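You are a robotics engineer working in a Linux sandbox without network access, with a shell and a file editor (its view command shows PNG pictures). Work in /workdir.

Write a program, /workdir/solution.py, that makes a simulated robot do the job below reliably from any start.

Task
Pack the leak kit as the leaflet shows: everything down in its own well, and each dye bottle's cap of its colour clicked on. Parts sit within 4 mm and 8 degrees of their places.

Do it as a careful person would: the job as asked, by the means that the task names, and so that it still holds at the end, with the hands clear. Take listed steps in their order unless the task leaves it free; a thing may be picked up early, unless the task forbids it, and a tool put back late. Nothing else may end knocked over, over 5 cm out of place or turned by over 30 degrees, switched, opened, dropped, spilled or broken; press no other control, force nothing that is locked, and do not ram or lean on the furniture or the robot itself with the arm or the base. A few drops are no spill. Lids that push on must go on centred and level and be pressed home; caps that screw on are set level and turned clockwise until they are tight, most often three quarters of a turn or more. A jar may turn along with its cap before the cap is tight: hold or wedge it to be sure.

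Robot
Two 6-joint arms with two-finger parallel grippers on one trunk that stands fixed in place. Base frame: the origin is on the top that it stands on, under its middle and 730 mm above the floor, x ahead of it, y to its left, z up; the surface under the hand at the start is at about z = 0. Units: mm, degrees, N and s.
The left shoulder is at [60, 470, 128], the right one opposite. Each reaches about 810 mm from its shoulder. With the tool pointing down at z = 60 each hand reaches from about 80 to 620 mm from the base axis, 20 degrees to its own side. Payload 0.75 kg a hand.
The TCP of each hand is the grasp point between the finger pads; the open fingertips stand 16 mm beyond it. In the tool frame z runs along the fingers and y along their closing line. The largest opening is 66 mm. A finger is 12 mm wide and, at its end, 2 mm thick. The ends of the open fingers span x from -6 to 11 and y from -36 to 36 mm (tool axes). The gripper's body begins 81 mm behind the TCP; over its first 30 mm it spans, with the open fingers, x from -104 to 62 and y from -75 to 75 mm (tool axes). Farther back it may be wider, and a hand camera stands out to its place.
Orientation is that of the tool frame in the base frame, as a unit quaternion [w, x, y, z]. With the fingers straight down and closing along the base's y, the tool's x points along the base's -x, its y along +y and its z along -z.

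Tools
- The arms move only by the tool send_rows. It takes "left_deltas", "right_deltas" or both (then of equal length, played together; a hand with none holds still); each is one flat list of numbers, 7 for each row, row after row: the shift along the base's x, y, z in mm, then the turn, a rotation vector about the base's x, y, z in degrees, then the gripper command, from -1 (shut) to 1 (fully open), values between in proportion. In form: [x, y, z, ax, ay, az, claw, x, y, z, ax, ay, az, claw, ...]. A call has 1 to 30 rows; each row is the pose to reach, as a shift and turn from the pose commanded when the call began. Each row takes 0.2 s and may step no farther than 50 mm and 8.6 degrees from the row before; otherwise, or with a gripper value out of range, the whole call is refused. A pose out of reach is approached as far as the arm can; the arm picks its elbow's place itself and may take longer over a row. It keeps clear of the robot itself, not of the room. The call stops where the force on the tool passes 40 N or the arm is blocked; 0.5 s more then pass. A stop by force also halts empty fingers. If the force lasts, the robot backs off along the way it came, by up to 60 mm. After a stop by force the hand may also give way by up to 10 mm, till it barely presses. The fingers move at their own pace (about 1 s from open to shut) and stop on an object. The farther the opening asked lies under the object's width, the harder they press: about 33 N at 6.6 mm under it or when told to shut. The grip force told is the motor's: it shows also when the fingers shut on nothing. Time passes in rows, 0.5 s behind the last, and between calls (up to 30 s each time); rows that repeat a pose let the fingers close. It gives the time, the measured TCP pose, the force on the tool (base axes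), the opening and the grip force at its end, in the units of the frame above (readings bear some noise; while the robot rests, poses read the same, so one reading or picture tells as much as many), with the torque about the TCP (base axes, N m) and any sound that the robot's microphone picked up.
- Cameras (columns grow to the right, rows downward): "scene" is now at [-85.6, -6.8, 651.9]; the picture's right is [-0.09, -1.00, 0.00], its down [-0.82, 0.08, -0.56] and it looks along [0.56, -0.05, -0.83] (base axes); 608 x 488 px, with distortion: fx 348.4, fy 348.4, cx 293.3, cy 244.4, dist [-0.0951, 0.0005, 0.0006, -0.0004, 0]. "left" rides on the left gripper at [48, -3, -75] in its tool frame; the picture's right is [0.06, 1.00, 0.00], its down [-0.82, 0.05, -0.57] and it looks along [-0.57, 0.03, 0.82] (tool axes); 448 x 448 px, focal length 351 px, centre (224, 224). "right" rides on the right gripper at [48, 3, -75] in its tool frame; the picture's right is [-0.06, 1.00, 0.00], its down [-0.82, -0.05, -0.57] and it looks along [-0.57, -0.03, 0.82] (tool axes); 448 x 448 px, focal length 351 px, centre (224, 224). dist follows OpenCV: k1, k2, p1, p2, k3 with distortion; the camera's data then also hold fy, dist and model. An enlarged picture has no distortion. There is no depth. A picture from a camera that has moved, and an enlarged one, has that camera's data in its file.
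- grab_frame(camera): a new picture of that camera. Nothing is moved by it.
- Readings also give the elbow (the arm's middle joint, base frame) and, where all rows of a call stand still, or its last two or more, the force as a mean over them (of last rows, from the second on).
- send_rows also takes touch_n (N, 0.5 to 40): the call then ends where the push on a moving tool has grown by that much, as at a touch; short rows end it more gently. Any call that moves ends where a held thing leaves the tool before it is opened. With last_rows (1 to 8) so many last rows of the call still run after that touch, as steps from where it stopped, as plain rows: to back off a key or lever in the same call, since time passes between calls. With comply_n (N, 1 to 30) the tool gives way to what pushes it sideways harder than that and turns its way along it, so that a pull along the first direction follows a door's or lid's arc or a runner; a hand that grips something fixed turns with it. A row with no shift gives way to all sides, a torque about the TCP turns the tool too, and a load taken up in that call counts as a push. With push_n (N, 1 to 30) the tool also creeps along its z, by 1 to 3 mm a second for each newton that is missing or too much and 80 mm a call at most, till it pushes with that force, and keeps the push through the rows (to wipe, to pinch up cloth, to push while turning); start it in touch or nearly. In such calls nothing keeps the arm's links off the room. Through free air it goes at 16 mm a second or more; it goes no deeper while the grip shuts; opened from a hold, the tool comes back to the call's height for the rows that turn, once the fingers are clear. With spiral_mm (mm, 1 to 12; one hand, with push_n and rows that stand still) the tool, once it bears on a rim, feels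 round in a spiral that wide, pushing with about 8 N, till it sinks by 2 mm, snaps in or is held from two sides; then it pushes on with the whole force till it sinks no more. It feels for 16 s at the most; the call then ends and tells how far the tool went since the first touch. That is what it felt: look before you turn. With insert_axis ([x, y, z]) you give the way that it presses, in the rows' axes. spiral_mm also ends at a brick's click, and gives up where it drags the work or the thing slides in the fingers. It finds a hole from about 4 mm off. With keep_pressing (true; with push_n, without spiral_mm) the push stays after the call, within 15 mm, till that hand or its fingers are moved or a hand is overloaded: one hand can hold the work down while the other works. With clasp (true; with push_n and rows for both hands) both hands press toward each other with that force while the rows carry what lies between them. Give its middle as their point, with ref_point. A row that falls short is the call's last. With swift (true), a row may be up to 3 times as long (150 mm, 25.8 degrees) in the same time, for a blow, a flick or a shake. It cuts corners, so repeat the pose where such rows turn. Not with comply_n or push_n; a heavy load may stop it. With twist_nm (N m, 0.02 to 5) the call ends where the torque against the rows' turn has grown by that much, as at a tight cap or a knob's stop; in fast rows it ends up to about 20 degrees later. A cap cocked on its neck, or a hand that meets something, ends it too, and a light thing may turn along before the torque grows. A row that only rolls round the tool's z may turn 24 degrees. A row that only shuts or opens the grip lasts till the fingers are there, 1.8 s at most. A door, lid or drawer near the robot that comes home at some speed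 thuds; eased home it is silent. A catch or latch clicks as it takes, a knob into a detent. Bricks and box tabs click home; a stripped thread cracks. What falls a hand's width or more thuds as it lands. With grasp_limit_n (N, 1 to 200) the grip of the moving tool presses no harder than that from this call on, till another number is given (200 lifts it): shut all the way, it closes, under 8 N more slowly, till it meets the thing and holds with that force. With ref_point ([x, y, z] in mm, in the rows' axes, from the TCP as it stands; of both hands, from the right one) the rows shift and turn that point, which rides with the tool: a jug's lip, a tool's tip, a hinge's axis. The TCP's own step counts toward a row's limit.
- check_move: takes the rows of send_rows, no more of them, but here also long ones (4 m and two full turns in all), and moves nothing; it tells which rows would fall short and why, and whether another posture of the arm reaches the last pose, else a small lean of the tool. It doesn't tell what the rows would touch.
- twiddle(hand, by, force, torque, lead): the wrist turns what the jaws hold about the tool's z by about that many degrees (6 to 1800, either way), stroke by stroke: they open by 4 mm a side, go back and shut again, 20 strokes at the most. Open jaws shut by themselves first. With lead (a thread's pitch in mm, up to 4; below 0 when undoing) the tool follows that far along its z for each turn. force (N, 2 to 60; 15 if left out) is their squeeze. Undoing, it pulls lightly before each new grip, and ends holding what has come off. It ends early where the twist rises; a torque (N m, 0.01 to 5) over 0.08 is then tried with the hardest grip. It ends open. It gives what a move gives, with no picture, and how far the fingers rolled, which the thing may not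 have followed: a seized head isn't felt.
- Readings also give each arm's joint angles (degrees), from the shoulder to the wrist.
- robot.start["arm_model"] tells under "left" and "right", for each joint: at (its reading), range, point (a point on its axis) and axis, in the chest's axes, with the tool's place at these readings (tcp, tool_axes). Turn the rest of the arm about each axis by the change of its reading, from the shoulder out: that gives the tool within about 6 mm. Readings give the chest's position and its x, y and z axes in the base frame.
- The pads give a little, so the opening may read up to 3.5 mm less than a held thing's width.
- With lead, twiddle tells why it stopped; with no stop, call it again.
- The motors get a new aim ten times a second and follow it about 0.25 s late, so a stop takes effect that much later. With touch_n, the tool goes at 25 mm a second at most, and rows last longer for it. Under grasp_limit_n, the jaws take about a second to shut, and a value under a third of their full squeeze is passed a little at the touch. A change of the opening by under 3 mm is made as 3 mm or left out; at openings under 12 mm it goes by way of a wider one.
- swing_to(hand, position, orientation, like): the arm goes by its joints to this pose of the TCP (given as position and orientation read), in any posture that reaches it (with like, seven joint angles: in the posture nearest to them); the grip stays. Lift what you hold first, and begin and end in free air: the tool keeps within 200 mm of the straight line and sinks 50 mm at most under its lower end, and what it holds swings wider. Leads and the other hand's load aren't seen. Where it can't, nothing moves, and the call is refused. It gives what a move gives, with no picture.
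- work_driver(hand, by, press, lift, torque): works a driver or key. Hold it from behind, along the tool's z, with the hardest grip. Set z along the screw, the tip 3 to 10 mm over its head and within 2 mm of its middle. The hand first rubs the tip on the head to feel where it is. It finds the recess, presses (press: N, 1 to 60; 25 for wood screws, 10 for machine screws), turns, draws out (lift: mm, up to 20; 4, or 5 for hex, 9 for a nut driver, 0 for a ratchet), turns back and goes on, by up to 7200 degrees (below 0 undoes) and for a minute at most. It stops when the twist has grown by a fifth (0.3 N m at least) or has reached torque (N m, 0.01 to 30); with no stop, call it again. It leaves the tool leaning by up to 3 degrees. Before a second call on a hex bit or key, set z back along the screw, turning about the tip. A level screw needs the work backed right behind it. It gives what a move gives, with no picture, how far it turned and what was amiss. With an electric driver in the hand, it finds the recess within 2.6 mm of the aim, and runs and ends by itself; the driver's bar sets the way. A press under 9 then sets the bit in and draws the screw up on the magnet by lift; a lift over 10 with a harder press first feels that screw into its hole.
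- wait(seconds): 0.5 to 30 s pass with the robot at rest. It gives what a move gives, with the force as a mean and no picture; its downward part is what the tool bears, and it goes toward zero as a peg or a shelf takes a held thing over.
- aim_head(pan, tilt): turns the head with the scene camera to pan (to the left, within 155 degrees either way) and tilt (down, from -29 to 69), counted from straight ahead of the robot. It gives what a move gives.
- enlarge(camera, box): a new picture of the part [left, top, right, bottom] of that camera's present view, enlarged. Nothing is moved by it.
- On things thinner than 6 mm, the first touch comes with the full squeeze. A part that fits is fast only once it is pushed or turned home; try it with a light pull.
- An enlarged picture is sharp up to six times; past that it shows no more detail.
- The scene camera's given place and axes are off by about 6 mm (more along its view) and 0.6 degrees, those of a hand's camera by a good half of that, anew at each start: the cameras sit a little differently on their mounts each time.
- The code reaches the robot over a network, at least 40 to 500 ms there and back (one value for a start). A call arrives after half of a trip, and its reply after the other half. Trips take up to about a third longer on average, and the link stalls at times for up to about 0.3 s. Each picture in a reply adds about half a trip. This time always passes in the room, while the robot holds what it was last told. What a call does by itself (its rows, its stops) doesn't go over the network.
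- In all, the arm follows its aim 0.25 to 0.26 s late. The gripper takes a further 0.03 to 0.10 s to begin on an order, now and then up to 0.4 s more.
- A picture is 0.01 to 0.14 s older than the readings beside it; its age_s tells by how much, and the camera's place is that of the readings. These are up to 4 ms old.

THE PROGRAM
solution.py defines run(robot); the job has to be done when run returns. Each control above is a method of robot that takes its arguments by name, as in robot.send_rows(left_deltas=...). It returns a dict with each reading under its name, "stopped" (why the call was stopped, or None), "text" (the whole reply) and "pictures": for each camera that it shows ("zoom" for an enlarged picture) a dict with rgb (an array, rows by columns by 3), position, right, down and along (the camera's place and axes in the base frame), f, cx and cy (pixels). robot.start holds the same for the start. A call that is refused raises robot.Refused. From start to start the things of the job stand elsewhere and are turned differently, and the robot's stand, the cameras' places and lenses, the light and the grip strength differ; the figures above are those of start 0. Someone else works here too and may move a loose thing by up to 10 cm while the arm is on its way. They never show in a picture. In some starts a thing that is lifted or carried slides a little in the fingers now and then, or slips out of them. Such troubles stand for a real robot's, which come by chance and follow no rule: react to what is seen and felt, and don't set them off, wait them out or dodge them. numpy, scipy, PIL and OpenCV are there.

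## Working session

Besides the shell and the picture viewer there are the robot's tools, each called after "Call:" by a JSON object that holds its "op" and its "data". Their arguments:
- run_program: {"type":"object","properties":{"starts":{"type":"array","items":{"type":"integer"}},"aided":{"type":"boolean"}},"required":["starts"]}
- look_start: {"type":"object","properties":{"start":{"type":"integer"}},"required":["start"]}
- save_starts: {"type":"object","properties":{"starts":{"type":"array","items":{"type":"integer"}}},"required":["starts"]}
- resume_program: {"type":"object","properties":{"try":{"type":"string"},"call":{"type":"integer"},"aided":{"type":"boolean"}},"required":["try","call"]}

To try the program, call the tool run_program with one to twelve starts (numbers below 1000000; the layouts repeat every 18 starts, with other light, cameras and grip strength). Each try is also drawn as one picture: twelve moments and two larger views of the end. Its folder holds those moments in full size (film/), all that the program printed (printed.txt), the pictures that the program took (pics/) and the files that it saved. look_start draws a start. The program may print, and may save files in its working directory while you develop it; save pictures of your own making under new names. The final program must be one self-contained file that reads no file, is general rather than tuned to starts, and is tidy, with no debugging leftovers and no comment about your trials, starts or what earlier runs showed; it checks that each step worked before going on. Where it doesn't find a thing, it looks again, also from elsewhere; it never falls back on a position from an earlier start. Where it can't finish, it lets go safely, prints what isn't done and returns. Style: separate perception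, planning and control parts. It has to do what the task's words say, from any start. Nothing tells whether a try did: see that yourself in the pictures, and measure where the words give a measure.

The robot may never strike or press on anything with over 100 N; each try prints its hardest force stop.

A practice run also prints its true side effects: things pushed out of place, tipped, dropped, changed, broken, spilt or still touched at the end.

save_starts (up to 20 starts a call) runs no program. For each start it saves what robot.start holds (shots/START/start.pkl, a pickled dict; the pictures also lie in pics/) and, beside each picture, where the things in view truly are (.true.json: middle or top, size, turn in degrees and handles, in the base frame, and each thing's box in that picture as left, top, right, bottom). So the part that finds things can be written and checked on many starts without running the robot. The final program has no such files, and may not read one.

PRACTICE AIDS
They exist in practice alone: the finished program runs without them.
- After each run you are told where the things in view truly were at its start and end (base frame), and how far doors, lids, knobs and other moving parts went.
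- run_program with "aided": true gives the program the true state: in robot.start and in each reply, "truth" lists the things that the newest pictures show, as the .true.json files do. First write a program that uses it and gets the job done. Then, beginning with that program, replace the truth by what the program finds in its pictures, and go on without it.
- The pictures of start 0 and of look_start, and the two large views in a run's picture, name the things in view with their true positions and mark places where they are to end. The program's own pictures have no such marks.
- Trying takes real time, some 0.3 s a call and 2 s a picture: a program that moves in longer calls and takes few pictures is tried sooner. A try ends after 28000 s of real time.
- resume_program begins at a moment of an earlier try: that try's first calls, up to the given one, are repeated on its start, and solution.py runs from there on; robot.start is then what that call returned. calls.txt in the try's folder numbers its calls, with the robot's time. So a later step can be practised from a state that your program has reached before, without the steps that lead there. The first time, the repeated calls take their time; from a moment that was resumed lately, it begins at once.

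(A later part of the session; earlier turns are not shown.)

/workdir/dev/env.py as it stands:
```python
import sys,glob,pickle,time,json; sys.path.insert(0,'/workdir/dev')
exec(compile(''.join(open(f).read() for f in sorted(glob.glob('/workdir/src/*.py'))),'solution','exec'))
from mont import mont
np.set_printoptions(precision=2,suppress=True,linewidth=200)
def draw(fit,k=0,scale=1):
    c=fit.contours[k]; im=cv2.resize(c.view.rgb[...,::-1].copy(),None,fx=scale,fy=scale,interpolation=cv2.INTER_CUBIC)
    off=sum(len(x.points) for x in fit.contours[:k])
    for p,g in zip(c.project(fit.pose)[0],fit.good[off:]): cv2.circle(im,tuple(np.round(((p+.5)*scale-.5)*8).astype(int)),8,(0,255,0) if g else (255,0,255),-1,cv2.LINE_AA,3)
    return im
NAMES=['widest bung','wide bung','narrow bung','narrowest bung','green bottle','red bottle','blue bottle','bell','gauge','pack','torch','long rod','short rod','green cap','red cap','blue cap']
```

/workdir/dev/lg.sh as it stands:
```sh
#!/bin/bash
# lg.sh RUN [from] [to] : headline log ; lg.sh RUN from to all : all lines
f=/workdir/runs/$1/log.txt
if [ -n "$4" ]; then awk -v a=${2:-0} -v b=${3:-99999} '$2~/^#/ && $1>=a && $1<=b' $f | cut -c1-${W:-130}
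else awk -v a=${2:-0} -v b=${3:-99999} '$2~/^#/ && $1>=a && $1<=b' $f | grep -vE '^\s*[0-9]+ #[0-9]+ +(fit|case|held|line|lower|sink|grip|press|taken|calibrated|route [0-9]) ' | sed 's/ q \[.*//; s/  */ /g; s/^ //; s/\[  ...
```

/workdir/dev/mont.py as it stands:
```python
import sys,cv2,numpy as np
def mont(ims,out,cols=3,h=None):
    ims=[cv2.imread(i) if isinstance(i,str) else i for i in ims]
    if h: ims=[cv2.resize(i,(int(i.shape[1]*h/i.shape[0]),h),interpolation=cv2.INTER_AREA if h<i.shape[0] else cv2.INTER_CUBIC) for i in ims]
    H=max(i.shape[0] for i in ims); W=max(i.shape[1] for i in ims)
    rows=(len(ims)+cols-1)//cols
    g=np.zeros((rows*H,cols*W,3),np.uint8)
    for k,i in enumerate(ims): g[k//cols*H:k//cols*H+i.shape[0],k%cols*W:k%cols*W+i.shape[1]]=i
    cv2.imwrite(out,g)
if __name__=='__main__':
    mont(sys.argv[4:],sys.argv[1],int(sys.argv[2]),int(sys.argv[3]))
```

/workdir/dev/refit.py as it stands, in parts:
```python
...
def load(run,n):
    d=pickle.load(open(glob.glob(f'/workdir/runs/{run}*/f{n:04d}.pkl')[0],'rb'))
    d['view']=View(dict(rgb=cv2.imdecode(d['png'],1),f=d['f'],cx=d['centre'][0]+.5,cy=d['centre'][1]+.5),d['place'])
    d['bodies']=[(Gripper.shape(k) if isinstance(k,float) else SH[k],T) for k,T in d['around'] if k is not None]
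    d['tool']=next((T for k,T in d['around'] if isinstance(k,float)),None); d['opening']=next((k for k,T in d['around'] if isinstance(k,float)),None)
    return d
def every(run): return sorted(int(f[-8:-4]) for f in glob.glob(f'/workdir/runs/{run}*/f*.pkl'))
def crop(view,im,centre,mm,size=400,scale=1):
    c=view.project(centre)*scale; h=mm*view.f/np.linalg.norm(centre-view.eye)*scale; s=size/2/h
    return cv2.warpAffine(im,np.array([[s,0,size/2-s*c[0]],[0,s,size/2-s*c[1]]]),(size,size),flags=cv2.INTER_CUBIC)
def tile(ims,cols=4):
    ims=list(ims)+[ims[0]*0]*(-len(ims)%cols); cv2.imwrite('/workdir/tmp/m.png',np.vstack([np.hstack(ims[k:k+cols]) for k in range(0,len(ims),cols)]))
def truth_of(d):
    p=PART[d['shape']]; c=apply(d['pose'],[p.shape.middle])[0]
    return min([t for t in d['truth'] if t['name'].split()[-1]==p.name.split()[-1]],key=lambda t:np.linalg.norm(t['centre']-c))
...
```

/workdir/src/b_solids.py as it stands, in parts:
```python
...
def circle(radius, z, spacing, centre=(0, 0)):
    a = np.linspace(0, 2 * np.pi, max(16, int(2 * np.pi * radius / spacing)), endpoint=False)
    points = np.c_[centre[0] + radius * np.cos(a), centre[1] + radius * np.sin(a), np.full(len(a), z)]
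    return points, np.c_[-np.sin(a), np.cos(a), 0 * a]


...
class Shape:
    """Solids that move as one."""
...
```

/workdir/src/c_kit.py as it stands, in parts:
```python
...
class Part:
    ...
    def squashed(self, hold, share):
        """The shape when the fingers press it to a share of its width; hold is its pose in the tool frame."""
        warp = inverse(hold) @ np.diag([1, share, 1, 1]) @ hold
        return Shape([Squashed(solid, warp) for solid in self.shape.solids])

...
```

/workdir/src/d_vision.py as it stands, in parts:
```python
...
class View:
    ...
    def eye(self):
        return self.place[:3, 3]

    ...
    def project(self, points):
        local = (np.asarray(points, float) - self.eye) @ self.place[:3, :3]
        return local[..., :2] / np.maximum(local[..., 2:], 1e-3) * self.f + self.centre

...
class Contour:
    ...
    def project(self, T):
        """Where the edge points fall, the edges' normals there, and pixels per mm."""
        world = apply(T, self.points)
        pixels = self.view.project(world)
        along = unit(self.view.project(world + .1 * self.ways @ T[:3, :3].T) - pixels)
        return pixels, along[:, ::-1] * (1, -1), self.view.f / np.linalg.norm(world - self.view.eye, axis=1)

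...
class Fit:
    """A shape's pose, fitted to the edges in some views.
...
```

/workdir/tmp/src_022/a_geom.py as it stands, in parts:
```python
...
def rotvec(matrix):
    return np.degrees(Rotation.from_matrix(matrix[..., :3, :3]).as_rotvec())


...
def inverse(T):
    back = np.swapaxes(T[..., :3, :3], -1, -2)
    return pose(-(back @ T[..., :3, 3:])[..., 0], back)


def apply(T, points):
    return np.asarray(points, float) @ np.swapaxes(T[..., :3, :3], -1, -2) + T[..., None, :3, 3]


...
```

```bash
cd /workdir; sed -n '/^class Contour/,$p' src/d_vision.py; sed -n '/^class Squashed/,/^class /p' src/b_solids.py; cat dev/refit.py
```

```text
class Contour:
    """The edges of a shape that should show in a view, each with the change of tone expected across it."""

    def __init__(self, view, shape, T, around, most=700):
        self.view = view
        points, ways = shape.edges((view.eye - T[:3, 3]) @ T[:3, :3])
        keep = np.flatnonzero(view.shows(view.project(apply(T, points))))
        keep = keep[::len(keep) // (2 * most) + 1]
        self.points, self.ways = points[keep], ways[keep]
        pixels, normals, scale = self.project(T)
        step = normals * np.maximum(.45 * scale, 1.1)[:, None]
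        depth, paint, which = (a.reshape(2, -1) for a in cast(
            [(shape, T)] + around, view.eye, view.rays(np.vstack([pixels - step, pixels + step]))))
        beyond = depth - np.linalg.norm(apply(T, self.points) - view.eye, axis=1)
        slack = 4 + 5 * np.maximum(.45, 1.1 / scale)
        seen = ((np.abs(beyond) < slack) & (which == 0)).any(0) & ((beyond > -slack) | (which == 0)).all(0)
        change = PAINT_TONES[paint[1]] - PAINT_TONES[paint[0]]
        seen &= (paint != PAINT['finger']).all(0)
        faint = (paint == PAINT['yellow']).all(0) & (np.ptp(np.minimum(beyond, 99), axis=0) > 6)
        faint |= (paint == PAINT['steel']).any(0) & DULL[paint].any(0)
        alike = (np.linalg.norm(change[:, :2], axis=1) < .35) & (paint[0] != paint[1])
        fickle = faint | alike & (SHINY[paint].any(0) | PALE[paint].any(0) & (np.abs(change[:, 2]) < .33))
        seen &= fickle | (np.linalg.norm(change, axis=1) > .12)
        self.points, self.ways, self.change = self.points[seen], self.ways[seen], change[seen]
        self.fickle, self.faint = fickle[seen], faint[seen]

    def project(self, T):
        """Where the edge points fall, the edges' normals there, and pixels per mm."""
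        world = apply(T, self.points)
        pixels = self.view.project(world)
        along = unit(self.view.project(world + .1 * self.ways @ T[:3, :3].T) - pixels)
        return pixels, along[:, ::-1] * (1, -1), self.view.f / np.linalg.norm(world - self.view.eye, axis=1)

    def strength(self, pixels, normals, offsets):
        """How well the picture's change of tone matches the expected one, at these offsets across each edge."""
        line = pixels[:, None] + normals[:, None] * offsets[:, None]
        along, across = 1.2 * normals[:, None, ::-1] * (1, -1), 1.2 * normals[:, None]
        sides = [sum(sample(self.view.tones, line + k * along + side * across) for k in (-1, 1)) / 2 for side in (1, -1)]
        change, glare = (sides[0] - sides[1])[..., :3], np.maximum(*sides)[..., 3]
        expected = np.linalg.norm(self.change, axis=1)[:, None]
        match, size = np.maximum((change * self.change[:, None]).sum(-1) / (expected + 1e-6), 0), np.linalg.norm(change, axis=-1)
        foreseen = match ** 3 / (size ** 2 + 1e-6) / (.15 + .3 * expected)
        return np.where(self.fickle[:, None], size / .2, np.maximum(foreseen, glare * np.minimum(size / .2, .5)))

    def excused(self, T):
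        """Which edges may well not show: the faint ones, and those with glare on both sides."""
        pixels, normals, _ = self.project(T)
        glare = sample(self.view.tones, pixels[:, None] + normals[:, None] * np.array([[-3], [3]]))[..., 3]
        return self.faint | (glare.min(1) > .7)

    def search(self, T, reach):
        """The picture's edge next to each expected one: where it lies, and how far it can be trusted."""
        pixels, normals, scale = self.project(T)
        span = float(np.clip(reach * np.median(scale), 2.5, 70))
        offsets = np.linspace(-span, span, 2 * int(min(span, 30) + 1) + 1)
        strength = self.strength(pixels, normals, offsets)
        peak = (strength[:, 1:-1] >= strength[:, :-2]) & (strength[:, 1:-1] >= strength[:, 2:])
        liking = np.sqrt(strength[:, 1:-1]) * peak * np.exp(-(offsets[1:-1] / span) ** 2 * .7)
        best, rows = liking.argmax(1) + 1, np.arange(len(pixels))
        found = pixels + normals * offsets[best][:, None]
        close = np.linspace(-2.5, 2.5, 11)
        for _ in range(2):
            colours = sample(self.view.smooth, found[:, None] + normals[:, None] * close[:, None])
            rise = np.maximum((np.diff(colours, axis=1) * (colours[:, -2] - colours[:, 1])[:, None]).sum(-1), 0) ** 2
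            found = found + normals * (rise @ (close[1:] - .25) / (rise.sum(1) + 1e-6))[:, None]
        return found, np.clip((strength[rows, best] - .08) / .3, 0, 1) * peak.any(1) * self.view.shows(found)

    def slopes(self, T, pivot):
        """By how many mm each edge moves across itself with a shift (mm) and a turn (degrees) about pivot."""
        _, normals, scale = self.project(T)
        world = apply(T, self.points)
        local = (world - self.view.eye) @ self.view.place[:3, :3]
        slope = np.c_[normals, -(normals * local[:, :2]).sum(1) / local[:, 2]] * self.view.f / local[:, 2:]
        slope = slope @ self.view.place[:3, :3].T / scale[:, None]
        return np.c_[slope, np.radians(np.cross(world - pivot, slope))]

    def errors(self, T, found):
        """Distances (mm) to the found edges, and pixels per mm."""
        pixels, normals, scale = self.project(T)
        return ((found - pixels) * normals).sum(1) / scale, scale

    def ballot(self, T, pivot, reach):
        """A function that tells, for many small moves, how many edges then fall within some slack of the picture's."""
        pixels, normals, scale = self.project(T)
        half = int(np.clip(1.5 * reach * np.median(scale) / 1.3, 5, 70))
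        table = np.minimum(self.strength(pixels, normals, 1.3 * np.arange(-half, half + 1)) / .5, 1).astype(np.float32)
        table, rows = np.pad(table, ((0, 0), (1, 1))), np.arange(len(table))
        slopes = (self.slopes(T, pivot) * scale[:, None] / 1.3).T.astype(np.float32)

        def count(moves, slack):
            span = 2 * int(slack * np.median(scale) / 1.3) + 1
            soft = cv2.blur(cv2.dilate(table, np.ones((1, span), np.uint8)), (span + 2, 1))
            return soft[rows, np.clip(moves.astype(np.float32) @ slopes + half + 1.5, 0, 2 * half + 2).astype(np.int32)].sum(1)
        return count


class Fit:
    """A shape's pose, fitted to the edges in some views.

    spread is the doubt about the guess: three shifts (mm) and three turns (degrees) in the axes of the views' frame,
    or their covariance. quality is the share of the expected edges that the pictures bear out.
    """

    SCATTER = np.random.default_rng(0).normal(size=(900, 6)) * (np.arange(900) > 0)[:, None]

    def __init__(self, views, shape, guess, around, spread, reach=4., pivot=None, most=700):
        self.views, self.shape, self.around, self.pivot = views, shape, around, shape.middle if pivot is None else pivot
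        self.pose, self.quality, self.count, self.expected = guess, 0., 0, 0
        covariance = np.diag(np.square(spread, dtype=float)) if np.ndim(spread) == 1 else spread
        self.information = np.linalg.inv(covariance)
        if reach > 2 and self.trace(160):
            self.vote(covariance, reach)
        self.refine(guess, self.information, [r for r in (4.5, 3) if r < reach / 2.5] + [2, 1.3, .8, .6], most)

    def centre(self):
        return apply(self.pose, [self.pivot])[0]

    def move(self, step):
        self.pose = shifted(turned(self.pose, rot(step[3:]), self.centre()), step[:3])

    def trace(self, most):
        contours = [Contour(view, self.shape, self.pose, self.around + view.screens(), most) for view in self.views]
        self.contours = [contour for contour in contours if len(contour.points)]
        return sum(len(c.points) for c in self.contours) >= 12

    def vote(self, covariance, reach):
        """Tries many moves, ever closer round the best ones, and takes the one that the most edges agree with."""
        ballots = [c.ballot(self.pose, self.centre(), reach) for c in self.contours]
        slopes = np.vstack([c.slopes(self.pose, self.centre()) for c in self.contours])
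        scatter = self.SCATTER @ np.linalg.cholesky(covariance).T
        scatter *= min(1, .6 * reach / (scatter @ slopes.T).std())
        moves = scatter
        for shrink in (.45, .2, .08):
            votes = sum(count(moves, shrink * reach / 3) for count in ballots) / len(slopes)
            votes -= .012 * ((moves @ self.information) * moves).sum(1)
            best = moves[np.argsort(-votes)[:10]]
            moves = np.resize(best, scatter.shape) + shrink * scatter
        self.move(best[0])

    def refine(self, guess, prior, reaches, most):
        """Least squares on the nearest edges, looking ever less far for them."""
        for k, reach in enumerate(reaches):
            if k % 2 == 0 and not self.trace(most):
                return
            found, trust = zip(*[c.search(self.pose, reach) for c in self.contours])
            trust = np.concatenate(trust)
            slope = np.vstack([c.slopes(self.pose, self.centre()) for c in self.contours])
            for _ in range(3):
                error, scale = np.hstack([c.errors(self.pose, at) for c, at in zip(self.contours, found)])
                width = np.maximum(.3 * reach, .6 / scale)
                weight = trust / (1 + (error / width) ** 2) ** 2 / (3 * width) ** 2
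                self.information = prior + (slope.T * weight) @ slope
                strayed = np.r_[self.centre() - apply(guess, [self.pivot])[0], rotvec(self.pose @ inverse(guess))]
                self.move(np.linalg.solve(self.information, (slope.T * weight) @ error - prior @ strayed))
        self.good = (trust > .25) & (np.abs(error) < np.maximum(.45, 1.2 / scale))
        self.count = int(self.good.sum())
        self.expected = int((self.good | ~np.concatenate([c.excused(self.pose) for c in self.contours])).sum())
        self.quality = self.count / max(self.expected, 12)

    @property
    def merit(self):
        return 2 * self.count - self.expected
class Squashed:
    """A solid that is pressed out of shape by an affine map."""

    def __init__(self, solid, warp):
        self.solid, self.warp, self.back = solid, warp, np.linalg.inv(warp)
        self.creases = self.warped(solid.creases)

    def warped(self, curve):
        return apply(self.warp, curve[0]), curve[1] @ self.warp[:3, :3].T

    def edges(self, eye):
        return self.warped(self.solid.edges(apply(self.back, [eye])[0]))

    def hit(self, origin, rays):
        return self.solid.hit(apply(self.back, [origin])[0], rays @ self.back[:3, :3].T)


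def lathe(profile, place=np.eye(4)):
    """A turned shape from (radius, height, paint) corners; the paint is that of the stretch below a corner."""
    return [Cone(a[0], a[1], b[0], b[1], b[2], place, 7. if b[2] == 'steel' else 2.) for a, b in zip(profile, profile[1:]) if b[1] > a[1]]


class Well:
from env import *
W=World(); SH={p.name:p.shape for p in W.parts}; SH['case']=W.case_shape; SH['leaflet']=W.leaflet_shape; SH.update(enumerate(W.fixtures)); PART={p.name:p for p in W.parts}
def load(run,n):
    d=pickle.load(open(glob.glob(f'/workdir/runs/{run}*/f{n:04d}.pkl')[0],'rb'))
    d['view']=View(dict(rgb=cv2.imdecode(d['png'],1),f=d['f'],cx=d['centre'][0]+.5,cy=d['centre'][1]+.5),d['place'])
    d['bodies']=[(Gripper.shape(k) if isinstance(k,float) else SH[k],T) for k,T in d['around'] if k is not None]
    d['tool']=next((T for k,T in d['around'] if isinstance(k,float)),None); d['opening']=next((k for k,T in d['around'] if isinstance(k,float)),None)
    return d
def every(run): return sorted(int(f[-8:-4]) for f in glob.glob(f'/workdir/runs/{run}*/f*.pkl'))
def crop(view,im,centre,mm,size=400,scale=1):
    c=view.project(centre)*scale; h=mm*view.f/np.linalg.norm(centre-view.eye)*scale; s=size/2/h
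    return cv2.warpAffine(im,np.array([[s,0,size/2-s*c[0]],[0,s,size/2-s*c[1]]]),(size,size),flags=cv2.INTER_CUBIC)
def tile(ims,cols=4):
    ims=list(ims)+[ims[0]*0]*(-len(ims)%cols); cv2.imwrite('/workdir/tmp/m.png',np.vstack([np.hstack(ims[k:k+cols]) for k in range(0,len(ims),cols)]))
def truth_of(d):
    p=PART[d['shape']]; c=apply(d['pose'],[p.shape.middle])[0]
    return min([t for t in d['truth'] if t['name'].split()[-1]==p.name.split()[-1]],key=lambda t:np.linalg.norm(t['centre']-c))
def index(*runs):
    out=[]
    for r in runs:
        for n in every(r):
            d=pickle.load(open(glob.glob(f'/workdir/runs/{r}*/f{n:04d}.pkl')[0],'rb'))
            out.append((r,n,d['shape'],d['tag'],any(isinstance(k,float) for k,T in d['around']),d['args'][2]))
    return out
```

```bash
cd /workdir; cat > dev/v.py <<'E'
from refit import *
ims=[];E=[]
for s in (11,14,5,7,9,4,13,17):
    run='023_start%d/'%s; out=[]
    for n in every(run)[:150]:
        d0=pickle.load(open(f'/workdir/runs/{run}f{n:04d}.pkl','rb'))
        if d0['tag']!='held' or 'bung' not in d0['shape'] or not d0['squash']: continue
        d=load(run,n); p=PART[d['shape']]; T=d['pose']; t=truth_of(d); share=d['squash'][1]
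        err=(t['yaw']-np.degrees(np.arctan2(T[1,0],T[0,0]))+90)%180-90
        if t['tilt']>10: continue
        *body,wings=p.squashed(inverse(d['tool'])@T,share).solids
        axes=np.kron(np.eye(2),T[:3,:3])
        f=Fit([d['view']],Shape([wings]),T,[(Shape(body),T)]+d['bodies'],axes@np.diag(np.square([.3,.15,.3,.3,.3,6]))@axes.T,3,41*Z)
        got=rotvec(inverse(T)@f.pose)[2]/share
        out.append('%.0f:%.0f(%.1f/%d)'%(err,got,f.quality,f.expected)); E.append((err,got,f.quality,f.count))
        if abs(err-got)>4 and len(ims)<12:
            im=d['view'].rgb[...,::-1].copy(); im=cv2.resize(im,None,fx=3,fy=3,interpolation=cv2.INTER_CUBIC)
            if f.expected:
              for q,g in zip(f.contours[0].project(f.pose)[0],f.good): cv2.circle(im,tuple((q*3+1).astype(int).tolist()),2,(0,255,0) if g else (255,0,255),-1)
            im=crop(d['view'],im,apply(T,[41*Z])[0],25,300,3); cv2.putText(im,'%d %d %.0f %.0f'%(s,n,err,got),(3,14),0,.5,(0,255,255),1); ims.append(im)
    print(s,' '.join(out[:12]))
E=np.array(E); print(len(E),'rms before',np.sqrt((E[:,0]**2).mean()),'after',np.sqrt(((E[:,0]-E[:,1])**2).mean()))
tile(ims,4)
E
timeout 500 python3 dev/v.py
```

```text
11 
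14 
5 
7 
9 
4 
13 
17 Traceback (most recent call last):
  File "/workdir/dev/v.py", line 22, in <module>
    E=np.array(E); print(len(E),'rms before',np.sqrt((E[:,0]**2).mean()),'after',np.sqrt(((E[:,0]-E[:,1])**2).mean()))
                                                      ~^^^^^
IndexError: too many indices for array: array is 1-dimensional, but 2 were indexed
```

View /workdir/tmp/m.png

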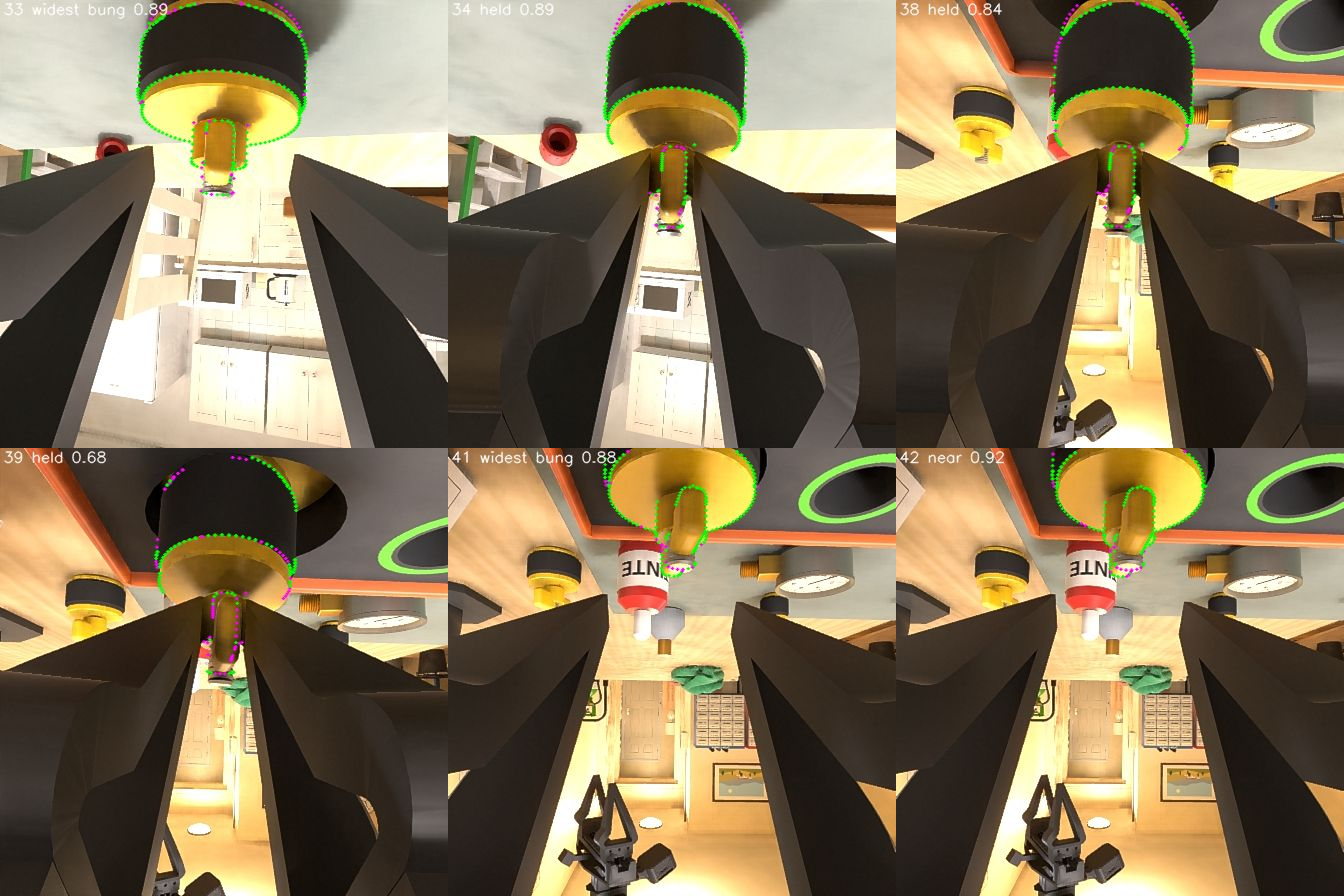

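```bash
cd /workdir; sed -i "s#run='023_start%d/'%s#run='023_start%d'%s#; s#{run}f{n#{run}/f{n#" dev/v.py; timeout 550 python3 dev/v.py
```

```text
11 -1:-1(1.0/15) -1:-1(1.0/17) -1:-0(1.0/17) -6:-4(0.9/17) -1:-1(0.9/34) -0:0(0.9/34) -1:-0(0.9/33) -0:0(0.9/33) -1:-0(0.9/35) -0:0(0.9/35) 0:-0(1.0/37) -0:0(0.9/33)
14 -1:0(1.0/18) -0:-1(1.0/15) 1:-1(1.0/15) 0:-0(1.0/17) -7:-4(0.9/14) -14:5(0.9/13) 0:-0(0.8/34) -0:-0(0.9/37) -13:-9(0.8/20) -14:-10(0.5/19) -15:-1(0.6/15) 0:0(1.0/27)
5 -2:-1(0.9/27) -1:-1(1.0/19) -7:-4(1.0/23) -4:-1(1.0/23) -7:-3(0.9/21) -7:-2(0.8/18) -7:-2(0.9/20) -4:-1(0.9/28) -8:-5(0.7/19) -4:-2(0.9/27) 0:-1(0.8/33) 1:-0(0.8/34)
7 5:4(0.9/25) 5:3(1.0/21) 3:1(1.0/21) 5:3(1.0/21) 3:1(1.0/20) 3:0(1.0/20) 3:0(1.0/18) -3:-2(0.7/38) -2:-2(0.7/31) -2:-2(0.6/34) -4:-4(0.8/26) -1:-0(1.0/30)
9 2:1(1.0/15) 2:1(1.0/14) 5:4(1.0/13) 5:5(0.9/11) -0:0(0.9/34) 0:-0(0.9/38) 0:0(0.9/35) 0:-1(0.9/35) 1:-0(0.8/34) -0:-0(0.9/36) -0:0(0.8/32) -0:-0(0.7/34)
4 0:-0(0.9/24) -0:-0(1.0/25) 0:-0(1.0/23) 0:-1(1.0/22) -1:0(0.8/21) -1:0(0.9/25) -0:-0(0.8/31) -2:1(0.8/29) -1:1(0.8/27) -0:-0(0.9/32) 0:-0(0.7/34) -0:0(0.9/26)
13 -0:0(1.0/23) 0:-1(1.0/22) -7:-5(0.8/36) -7:-6(0.9/34) -9:-6(0.9/32) -10:-8(0.8/33) -11:-7(1.0/23) -0:0(0.9/38) 0:-0(0.9/36) -0:0(0.9/37) -0:0(0.9/36) -0:0(0.9/37)
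17 0:-0(0.9/23) 0:-0(0.8/26) -0:-0(0.9/27) -5:-2(0.8/25) 1:2(0.7/34) 2:1(0.6/31) 1:1(0.8/27) 1:0(0.8/30) 1:1(0.6/28) -1:-0(1.0/36) -0:-0(1.0/31) -0:0(1.0/32)
174 rms before 3.310081271094683 after 2.2801155500038024
```

View /workdir/tmp/m.png

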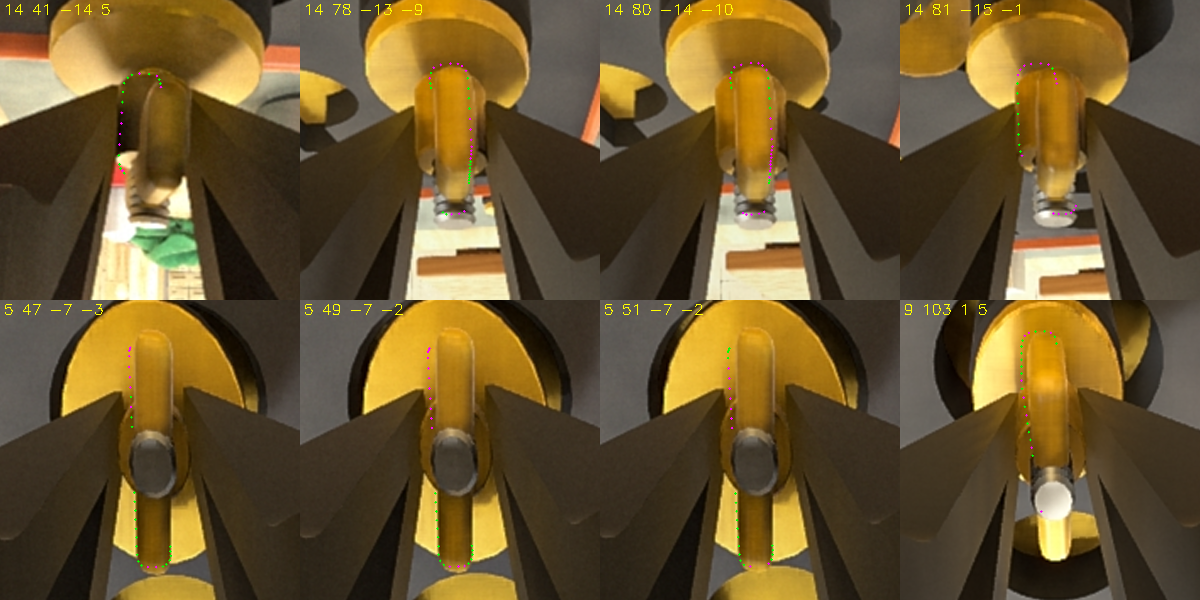

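```bash
cd /workdir; cat > dev/e1.py <<'E'
from refit import *
for run in ['023_start%d'%s for s in (11,14,5,7,9,4,13,17,16,3)]+['022_start%d'%s for s in (10,13,2,4,7)]:
    out=[]
    for n in every(run)[:130]:
        d=pickle.load(open(f'/workdir/runs/{run}/f{n:04d}.pkl','rb'))
        if d['shape']!='widest bung': continue
        if d['tag']!='held':
            if out and out[-1]!='|': out.append('|')
            continue
        tool=next((T for k,T in d['around'] if isinstance(k,float)),None); t=truth_of(d)
        az=np.degrees(np.arctan2(tool[1,1],tool[0,1]))-90
        out.append('%.0f'%((t['yaw']-az+90)%180-90))
    print(run[2:],' '.join(out))
E
timeout 500 python3 dev/e1.py
```

```text
3_start11 -1 -1 -1 -6 | -2 | -1 | -1 | -1 | -0 | -1 |
3_start14 -0 -0 0 0 -7 -7 | 0 |
3_start5 -2 -2 | -7 -7 -7 -6 -7 -7 -8 -8 | -0 | 1 |
3_start7 5 5 5 5 5 5 5 | -3 -3 -3 -4 |
3_start9 2 2 5 5 9 9 | 0 | -0 | -0 | -0 | 1 |
3_start4 -0 -0 0 | -0 -0 -1 0 -1 -0 | -1 |
3_start13 -0 -0 | -6 -6 -7 -6 -6 | -0 | -0 | 0 | -0 | -0 |
3_start17 -0 -0 -1 -6 |
3_start16 -1 0 -0 | -2 -2 -2 -0 -0 |
3_start3 -1 -0 -1 -1 -1 |
2_start10 -1 -1 -1 -1 |
2_start13 -0 -0 -0 -0 | 0 -0 0 0 |
2_start2 0 0 0 0 |
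2_start4 0 1 0 | -0 -1 -1 -3 -3 |
2_start7 -1 -1 -1 -1 |
```

```bash
cd /workdir; for s in 10 13 2 4 7; do grep -E -A7 "TAKE widest" runs/022_start$s/log.txt | grep -E "grip" | awk '{printf "w%s/%s ",$6,$7}'; grep -E "(PACKED|LEFT) widest" runs/022_start$s/log.txt | sed 's/  */ /g; s/.*bung//; s/TRUE.*tilt/tilt/' | tr '\n' ' '; echo; done; for s in 3 16 4 9 13 5 7 17; do  grep -E "(PACKED|LEFT) widest" runs/023_start$s/log.txt | sed 's/.*yaw//' | tr '\n' ' '; echo; done;  dev/lg.sh 023_start4 100 215 all | sed 's/  */ /g; s/\[ /[/g' | grep -vE "case|line" | cut -c1-110 | head -50
```

```text
w12.80/12.90  [ 1.2 -0.6 0.2 -0.1 0.1 -1.5] tilt 0 yaw -92.0 
w13.30/11.20 w12.70/12.10  [ -3.5 173.6 17. -0.4 -0.1 -0.5] tilt 0 yaw -90.0  [-1.2 -0.2 0.4 -0.3 -0.1 0.3] tilt 0 yaw -90.0 
w13.20/10.80  [-0.1 1.3 1. 0.2 -1.5 -0.2] tilt 2 yaw 89.0 
w14.00/11.00 w14.00/10.80  [ 31.2 187.3 15.6 -0.5 -0.2 -0.2] tilt 0 yaw -90.0  [ 0.1 -1.3 2.1 0. -2.3 0.8] tilt 2 yaw -88.0 
w12.20/12.00  [ 0.9 -0.6 0.6 -0.3 -0.8 -1. ] tilt 1 yaw -91.0 
 89.0 
 89.0  90.0 
 -60.0  -91.0  -91.0 
 101.0  96.0  96.0  96.0  96.0  96.0 
 -120.0  -101.0  -98.0  -98.0  -98.0  -98.0  -97.0  -97.0  -97.0  -97.0  -97.0  -97.0  -97.0  -97.0  -97.0  -98.0  -98.0  -97.0  -96.0 
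 -92.0  80.0  83.0  84.0 
 -117.0  -94.0 
 85.0 
 117 #62 calibrated right 7 [-0.9 -0. -0.2 3.4 -0. 1.9 -2.2 -3.8 2.2 0.1 0.2 -0.1 -4.6 -0.7 -4.1 0.1 -0.2 0. ]
 123 #66 TAKE widest bung left [481.5 330.8 36.4] tilt 40 w 17.00 q [1.1 24. 101.1 45.6 62.7 66. ]
 127 #69 fit widest bung d31 q0.96/322 [-1.3 -0.1 0.7 -0. 0.6 -0.5]
 129 #71 fit widest bung d32 q1.00/265 [-0.2 0.1 0.2 -0.1 0.1 -0.1]
 137 #77 lower [0.7 -0. 0.3 0.1 -0.5 0. ] 2
 138 #78 grip 0.00 -> 10.50 33.60
 138 #78 taken True TRUE [5. 0.2 -0.3] tilt 0 yaw -87.0
 140 #80 held d33 q0.97/168 [-0.4 0.1 0.6 -0. -0.1 0.3] w 10.50 sq
 140 #80 SET widest bung [453.6 -84.6 42. ] cost 11.47 tilt 40 lift 0.0 q [53. 46. 55.2 5.9 41.5 166.5]
 145 #82 held d35 q0.93/153 [0.1 0. -0.2 0.2 -0.3 0.3] w 10.50 sq
 150 #87 held d37 q0.91/148 [0. 0. -0. 0.1 0. 0.1] w 10.50 sq
 152 #88 lower [0.2 -0.7 0.1 -0. -0.2 -0.5] 1
 154 #90 grip 35.00 -> 35.50 0.00
 156 #93 fit widest bung d39 q0.85/233 [0.8 -1.9 -1.1 0. -0.1 0.1]
 156 #93 LEFT widest bung [34. 101.2 17. 0. -0.1 29.9] TRUE [2.6 0.5 -0.9] tilt 0 yaw -60.0
 163 #97 TAKE widest bung right [454.4 -86.6 65.9] tilt 10 w 17.00 q [41.4 42.5 52.9 6.3 82.9 97.4]
 169 #100 fit widest bung d41 q0.73/329 [-0. 0.2 0.7 0.3 -0.6 1.2]
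 171 #102 fit widest bung d43 q0.76/290 [-0.1 -0.1 -0.4 -0.4 0.5 -1.1]
 175 #105 lower [-0.5 -0.2 0.6 0.1 -0.1 -0.1] 2
 176 #106 grip 0.00 -> 10.50 32.90
 176 #106 taken True TRUE [2.7 0.4 -1.1] tilt 0 yaw -60.0
 178 #108 held d44 q0.54/210 [-0.6 -0.1 1.3 -0.4 0.9 0.4] w 10.90 sq
 178 #108 held d45 q0.54/232 [-0.9 -0.3 5.8 0.2 -8.4 -0.8] w 10.90 sq
 178 #108 SET widest bung final cost 1.65 tilt 9 lift -0.0 q [35.6 21.6 91.6 5.1 62.2 118.5]
 182 #110 held d47 q0.77/210 [0.1 0.1 1. -0.3 -1.2 -0.3] w 10.50 sq
 192 #118 held d49 q0.76/217 [0. -0. 0.4 -0.3 -0.6 -0.5] w 10.50 sq
 194 #121 held d51 q0.75/220 [-0.1 -0. 0.2 -0.1 0.3 -0.5] w 10.50 sq
 196 #122 lower [0.5 -0.4 -0.1 -0.5 0. 0.1] 1
 197 #123 sink [1.7 0.1 1.4 -0.6 0.1 0.1]
 198 #124 sink [1. -0.3 4.1 -0.7 0.7 0.1]
 198 #124 stray [-1.4 -0.1 0.7 -0.7 -0.1] h4.1 F [-4 -3 6]
 200 #125 stray [-1.4 0.3 0.1 0.3 0.1] h-0.4 F [4 2 12]
 200 #127 held d52 q0.68/222 [0.2 -0. 0.4 0.2 -1.7 0.2] w 10.50 sq
 202 #129 grip 35.00 -> 35.50 0.00
 205 #132 fit widest bung d54 q0.78/326 [1.2 0.5 2.9 0.4 0.7 -1.1]
 209 #134 both d55 q0.81/511 d56 q0.81/511 [-0.1 -0.1 -0.2 0.7 0.2 0.1]
 209 #134 LEFT widest bung [1.1 0.5 2.7 1.1 0.9 -1. ] TRUE [2.5 0.3 -0.6] tilt 1 yaw -91.0
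 209 #137 TAKE widest bung right [421.5 -187.3 51.6] tilt 1 w 17.00 q [38.3 24.9 85.7 -2.1 69.6 125.8]
 215 #140 fit widest bung d58 q0.81/270 [0.1 -0.2 0.1 0.1 -0.2 0.2]
```

```bash
cd /workdir; dev/lg.sh 023_start3 440 520 all | sed 's/  */ /g; s/\[ /[/g' | cut -c1-125; ls runs/023_start3 | grep -vE '^(d|f)[0-9]'
```

```text
 445 #318 line [0.5 -0.5 -0. -0.1 -0.1] -> [0.9 -0.3 -0.5 0.1 0.1] h4 4
 449 #321 lower [-1.5 0.5 -0.4 0.7 0. -0.1] 3
 450 #322 grip 0.00 -> 49.40 32.40
 450 #322 taken True TRUE [-4.8 -2.2 -1.3] tilt 0 yaw -3.0
 452 #324 held d112 q0.82/259 [0.1 -0.1 0.3 -0.3 0.1 -0.4] w 49.40 
 452 #324 SET gauge final cost 14.81 tilt 40 lift 10.0 q [54.1 59.3 32.7 -4.2 49. 17. ]
 459 #326 case d113 q0.90/102 [-0.1 -0.1 -0.1 -0. -0.1 -0. ]
 459 #326 held d114 q0.73/283 [0.5 0. 0. 0.1 -1.8 -0.3] w 49.40 
 464 #330 line [2. -2.5 -1.1 1.4 -0.6] -> [0.2 -0.4 -0.8 1.5 0.2] h19 4
 464 #331 case d115 q0.94/115 [-0.2 -0.4 -0.1 -0. -0. 0.1]
 464 #331 held d116 q0.70/291 [0.2 0. -0.2 -0. -0.1 0.1] w 49.40 
 468 #333 line [0.3 -0.7 -0.9 1.4 0.4] -> [-0.2 0.3 -0.6 1.4 0.5] h23 2
 468 #334 case d117 q0.95/123 [0. 0.3 0. 0. -0. 0. ]
 468 #334 held d118 q0.79/284 [-0.6 -0. 0.1 -0.2 1.8 0.2] w 49.40 
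 477 #341 line [-0. 0.7 0.5 -0.1 0.5] -> [-0.2 -0.3 0.1 0.3 0.1] h20 7
 480 #343 lower [-0. -0.5 -2.8 -0.7 0.1 -0.2] 2
 482 #344 sink [0.5 0.8 1.8 -0.2 -0.1 -0.3]
 482 #344 stray [-0.5 -0.9 0.2 0.1 0.3] h1.8 F [0 -1 -2]
 483 #345 stray [1.2 1.6 0.1 -0.8 -0. ] h-7.0 F [8 12 7]
 484 #347 held d119 q0.83/247 [-0.3 -0.1 0.5 -0.1 -0.4 -0.1] w 49.40 
 490 #349 grip 66.00 -> 49.40 0.00
 493 #352 case d120 q0.53/275 [-1.5 -0.4 -2.5 0. -0. 0. ]
 493 #352 case d121 q0.87/266 [-10.2 -11.8 0.1 -0. -0.1 0.4]
 493 #352 fit gauge d122 q0.60/248 [2. 0.3 1.5 0.3 -1.4 0.5]
 493 #352 fit gauge d123 q0.77/262 [-3. -1.9 3.5 0. -1.3 -2.5]
 493 #352 route -0.01 0.01
 496 #353 STOPPED stopped in row 8 (right hand): the arm was blocked (hand on something outside); the commanded pose is now t
 496 #353 SETBACK stopped in row 8 (right hand): the arm was blocked (hand on something outside); the commanded pose is now t
 498 #358 GONE ['bell', 'short rod', 'green bottle', 'red cap']
 498 #358 route -0.77 0.01
 501 #359 STOPPED stopped in row 7 (right hand): the arm was blocked (hand on something outside); the commanded pose is now t
 501 #359 SETBACK stopped in row 7 (right hand): the arm was blocked (hand on something outside); the commanded pose is now t
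 506 #365 STOPPED stopped in row 6 (right hand): the arm was blocked (hand on something outside); the commanded pose is now t
 506 #365 SETBACK stopped in row 6 (right hand): the arm was blocked (hand on something outside); the commanded pose is now t
 508 #370 GONE ['gauge']
 510 #371 STOPPED stopped in row 6 (right hand): the arm was blocked (hand on something outside); the commanded pose is now t
 510 #371 SETBACK stopped in row 6 (right hand): the arm was blocked (hand on something outside); the commanded pose is now t
 513 #376 GONE ['long rod', 'red bottle', 'green cap']
 519 #380 FOUND [('red bottle', [475.0, -392.0, 36.0]), ('red cap', [512.0, 240.0, 24.0]), ('green cap', [539.0, -396.0, 10.0
 519 #381 fit red bottle d124 q0.97/275 [-0.4 0.1 0.1 -0.1 -0.1 -0. ]
 519 #382 fit red cap d125 q0.60/20 [-0.1 -0.4 -0. -0.2 -0.2 -0. ]
 519 #383 fit green cap d126 q0.78/82 [-0.1 0.2 0. 0. -0. 3.2]
 519 #384 fit short rod d127 q0.39/147 [-0.1 -0.3 -0.1 1. 0.1 -0.1]
 519 #385 fit gauge d128 q0.51/373 [0.6 0. -0.1 0. 1.9 2. ]
 519 #386 fit long rod d129 q0.26/117 [-0. 0.3 -0. 0. -0.3 0.3]
 519 #387 fit bell d130 q0.31/175 [0. -0.3 0. -1.1 0.4 -1.5]
 519 #387 TAKE gauge left [496.8 -46.3 54.4] tilt 50 w 51.20 q [38. 55.8 44.9 50.1 60. 108.7]
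calls.txt
film
film.png
log.txt
moves.pkl
pics
printed.txt
solution.py
```

```bash
cd /workdir; python3 dev/mont.py tmp/m.png 3 400 runs/023_start3/d0118.jpg runs/023_start3/d0119.jpg runs/023_start3/d0123.jpg; sed -n 345,354p runs/023_start3/calls.txt | cut -c1-220
```

```text
345 482.9 s send_rows
346 483.7 s send_rows
347 483.9 s grab_frame
348 484.9 s send_rows
349 490.5 s send_rows
350 491.8 s send_rows
351 493.2 s send_rows
352 493.3 s grab_frame
353 495.9 s send_rows
354 497.1 s send_rows
```

View /workdir/tmp/m.png

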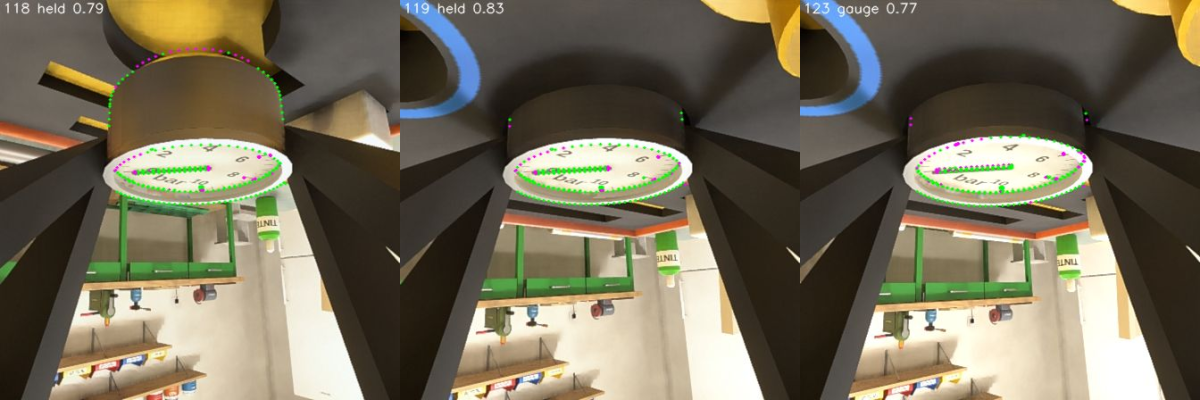

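```bash
cd /workdir; grep -n "green cap" runs/023_start16/log.txt | head -4 | cut -c1-150; t=$(grep "TAKE green cap" runs/023_start16/log.txt | head -1 | awk '{print $1}'); dev/lg.sh 023_start16 $((t-3)) $((t+60)) all | sed 's/  */ /g; s/\[ /[/g' | cut -c1-150; echo; t=$(grep "MAKESHIFT" runs/023_start9/log.txt | head -1 | awk '{print $1}'); dev/lg.sh 023_start9 $((t-3)) $((t+200)) all | sed 's/  */ /g; s/\[ /[/g' | grep -vE "case d|line|route" | cut -c1-130 | head -50
```

```text
17:  11 #27    fit green cap d16 q0.12/73 [-0.1 -0.1 -0.  -0.2  0.  -0.8]
688:1124 #928    plan green cap False 0.01
689:1124 #928 MAKESHIFT green cap ('right', array([-21.7,   0. , -15.5]), array([3.3])) 1.28
690:1124 #928 TAKE green cap right [642.7 -29.6  21.6] tilt 37 w 32.36 q [ 41.   60.9  34.2 -13.9  46.8  28. ]
1121 #922 grip 37.40 -> 37.40 0.10
1124 #925 case d279 q0.74/288 [0.2 -0.1 0.3 -0.1 -0.1 0.1]
1124 #925 capped True
1124 #925 LEFT red cap [0. -0. -0. 0. 0. 0.] TRUE [-14. -6.8 -2. ] tilt 0 yaw 90.0
1124 #928 plan green cap False 0.01
1124 #928 MAKESHIFT green cap ('right', array([-21.7, 0. , -15.5]), array([3.3])) 1.28
1124 #928 TAKE green cap right [642.7 -29.6 21.6] tilt 37 w 32.36 q [41. 60.9 34.2 -13.9 46.8 28. ]
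1130 #931 fit green cap d280 q0.23/80 [-1.3 5.3 0.1 -0. 0. -0.3]
1130 #931 fit green cap d281 q0.24/82 [-1.6 5.4 0.1 -2.7 0.4 1.1]
1130 #931 SETBACK it is not where it was
1136 #938 FOUND [('green cap', [637.0, -28.0, 22.0])] missing [] 0.87
1136 #939 fit green cap d282 q0.64/69 [0.1 -0.1 0. -0.3 -0.2 0. ]
1136 #939 plan green cap False 0.02
1136 #939 MAKESHIFT green cap ('right', array([-4.3, 0. , 15.3]), array([1.4])) 1.85
1136 #939 TAKE green cap right [636.7 -28.6 22.2] tilt 36 w 23.31 q [36.7 61.2 32.9 7.7 48.7 -12.7]
1145 #942 fit green cap d283 q0.27/84 [-0.4 -3.6 -0.4 0.1 0. -0. ]
1145 #942 fit green cap d284 q0.30/81 [0.5 -3. -1.4 -2.3 -3.3 0.3]
1145 #942 SETBACK it is not where it was
1151 #949 FOUND [('green cap', [637.0, -29.0, 22.0])] missing [] 0.38
1151 #950 fit green cap d285 q0.62/69 [0.1 -0. 0. -0.3 -0.2 0. ]
1151 #950 plan green cap False 0.02
1151 #950 MAKESHIFT green cap ('right', array([-1. , 0. , 0.2]), array([-0.4])) 1.96
1151 #950 TAKE green cap right [636.8 -28.6 22.2] tilt 35 w 19.60 q [37.1 61.3 32.1 6.2 49.9 -30.8]
1160 #953 fit green cap d286 q0.39/84 [-0.4 -3.7 -0.6 0. -0.1 0. ]
1160 #953 fit green cap d287 q0.35/80 [0.6 -2.7 -1.6 0.9 -3.9 0.6]
1160 #953 SETBACK it is not where it was
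1166 #960 FOUND [('green cap', [637.0, -29.0, 22.0])] missing [] 0.39
1166 #961 fit green cap d288 q0.61/71 [0.1 -0.1 0. -0.2 -0.2 0. ]
1166 #961 plan green cap False 0.02
1166 #961 MAKESHIFT green cap ('right', array([-21.6, 0. , 4.3]), array([4.])) 1.88
1166 #961 TAKE green cap right [637. -28.6 22. ] tilt 34 w 25.40 q [39.1 62.4 30.1 -3.6 51. 18.4]
1175 #964 fit green cap d289 q0.35/86 [-0.2 -2.3 -0.3 0.1 0. -0. ]
1175 #964 fit green cap d290 q0.31/88 [1.2 -2. -1.6 1.6 0.1 0.1]
1175 #964 SETBACK it is not where it was
1180 #971 FOUND [('green cap', [637.0, -28.0, 22.0])] missing [] 0.39
1180 #972 fit green cap d291 q0.64/70 [0.2 -0.1 0. -0.3 -0.1 -0. ]
1180 #972 plan green cap False 0.02
1180 #972 MAKESHIFT green cap ('right', array([7.9, 0. , -0.9]), array([-0.6])) 1.97
1180 #972 TAKE green cap right [637.2 -28.6 21.8] tilt 35 w 21.13 q [35.4 62.8 29.9 12.2 52.8 145.1]

1497 #965 grip 37.40 -> 37.70 0.00
1500 #968 capped True
1500 #968 PACKED blue cap [0. -0. 0. 0. 0. 0.] TRUE [0.4 8.4 -1.3] tilt 0 yaw -97.0
1500 #971 plan red cap False 0.02
1500 #971 MAKESHIFT red cap ('right', array([-11.3, 0. , 9.7]), array([-1.5])) 2.58
1500 #971 TAKE red cap right [564.3 -63.8 21.6] tilt 40 w 27.74 q [31. 57.6 42.3 33.1 62.8 -42.5]
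1510 #974 fit red cap d347 q0.74/61 [-1.9 1.7 1. -0. -0.1 0.6]
1512 #976 fit red cap d348 q0.82/74 [-0. -1. 0.8 0.2 0.4 0.3]
1520 #981 lower [1.8 1.9 6.3 0.9 -0.3 -0.3] 3
1520 #981 SETBACK the fingers are blocked
1520 #984 plan red cap False 0.02
1520 #984 MAKESHIFT red cap ('left', array([10.7, 0. , 6.7]), array([0.])) 2.53
1530 #985 TAKE red cap left [562.4 -63.1 23.4] tilt 42 w 22.36 q [41.2 66.2 26.1 23. 50.3 5.4]
1536 #988 fit red cap d349 q0.93/55 [-1.4 -2.2 0.2 -0.1 -0.1 -1.8]
1539 #990 fit red cap d350 q0.88/41 [-0.3 0.8 0.3 -0. -0.1 -0.9]
1550 #997 lower [4.2 -4.6 1.2 -1.8 -0.6 1.2] 2
1552 #998 grip 0.00 -> 17.70 33.40
1552 #998 taken True TRUE [1.3 10.5 -2.9] tilt 90 yaw -127.0
1553 #1000 held d351 q0.93/15 [1.1 -0. 0.8 0. 0.4 0. ] w 17.70 
1553 #1000 held d352 q1.00/20 [-14. 2.1 8. -87. -67.6 -141.9] w 17.70 
1553 #1000 SET red cap [521.5 278.2 21.7] cost 20.21 tilt 32 lift -0.0 q [32.8 23.1 103.3 -42.4 39.2 96.1]
1561 #1002 held d355 q0.69/55 [-1.6 -0.1 0. -0. 0.4 -0.1] w 17.70 
1562 #1004 held d358 q0.73/55 [-0.2 -0.1 0.5 0.1 0.4 0.1] w 17.70 
1566 #1007 lower [2.4 -0.8 2.6 0.1 0.7 -0.7] 3
1569 #1009 grip 40.36 -> 40.50 0.00
1572 #1012 fit red cap d361 q0.98/90 [3.2 -4. 0.8 0.1 -0.2 -0.6]
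1572 #1012 LEFT red cap [77.2 422.8 -67.1 44.2 -78.5 0.2] TRUE [-1.3 9.8 -0.5] tilt 90 yaw -60.0
1572 #1015 TAKE red cap left [514.3 268.2 22.5] tilt 40 w 19.40 q [38.3 26.1 102.6 -55.1 46.1 106.5]
1578 #1018 fit red cap d362 q1.00/81 [1.4 1. -0.1 -0.1 0.2 0.7]
1580 #1020 fit red cap d363 q0.89/66 [-0.5 -0.1 -0. -0.1 0.2 -0.3]
1588 #1025 lower [0.8 -1.1 0. -0.1 -0.1 -0.2] 1
1590 #1026 grip 0.00 -> 17.70 32.80
1590 #1026 taken True TRUE [-2.2 7.9 -1.4] tilt 90 yaw -60.0
1591 #1028 held d364 q1.00/45 [0. -0. -0.5 -0. -2. -0. ] w 17.70 
1591 #1028 held d365 q0.56/55 [-1.3 -0.3 -0.3 -113.2 -46.4 -132. ] w 17.70 
1591 #1028 SET red cap final cost 5.63 tilt 52 lift 0.0 q [50.6 57.7 36.6 40.1 48.2 124.4]
1598 #1030 held d367 q0.94/31 [0. -0.1 0.2 0. 1. 0. ] w 17.70 
1609 #1038 held d369 q0.82/39 [0.1 -0. 0. -0.2 -0. -0.2] w 17.70 
1619 #1046 held d371 q0.94/31 [-0. 0. -0.1 -0.1 0.2 -0.1] w 17.70 
1632 #1054 lower [-0.6 0.3 -4.9 0.3 -0.3 -0. ] 1
1633 #1055 sink [2.5 -2.8 8.3 -0.2 -0.6 0.2]
1633 #1055 stray [-2.4 2.8 0.2 0.6 -0.2] h8.3 F [-5 4 -1]
1635 #1056 stray [0. -3.2 -1.6 1. 0.5] h0.7 F [4 -7 9]
1636 #1057 stray [0. -3.4 -1.3 1.6 0.5] h-0.2 F [-2 0 15]
1638 #1058 SOUND heard: snap
1638 #1058 stray [1. -3. -1.4 1.9 0.8] h-1.0 F [-2 -4 16]
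1639 #1060 held d372 q1.00/20 [0. 0. 0. 0. 0.1 0. ] w 17.70 
1642 #1062 grip 37.40 -> 37.70 0.00
1645 #1065 capped True
1645 #1065 PACKED red cap [0. -0. -0. 0. 0. 0.] TRUE [1.3 9.2 -1.6] tilt 0 yaw 36.0
```

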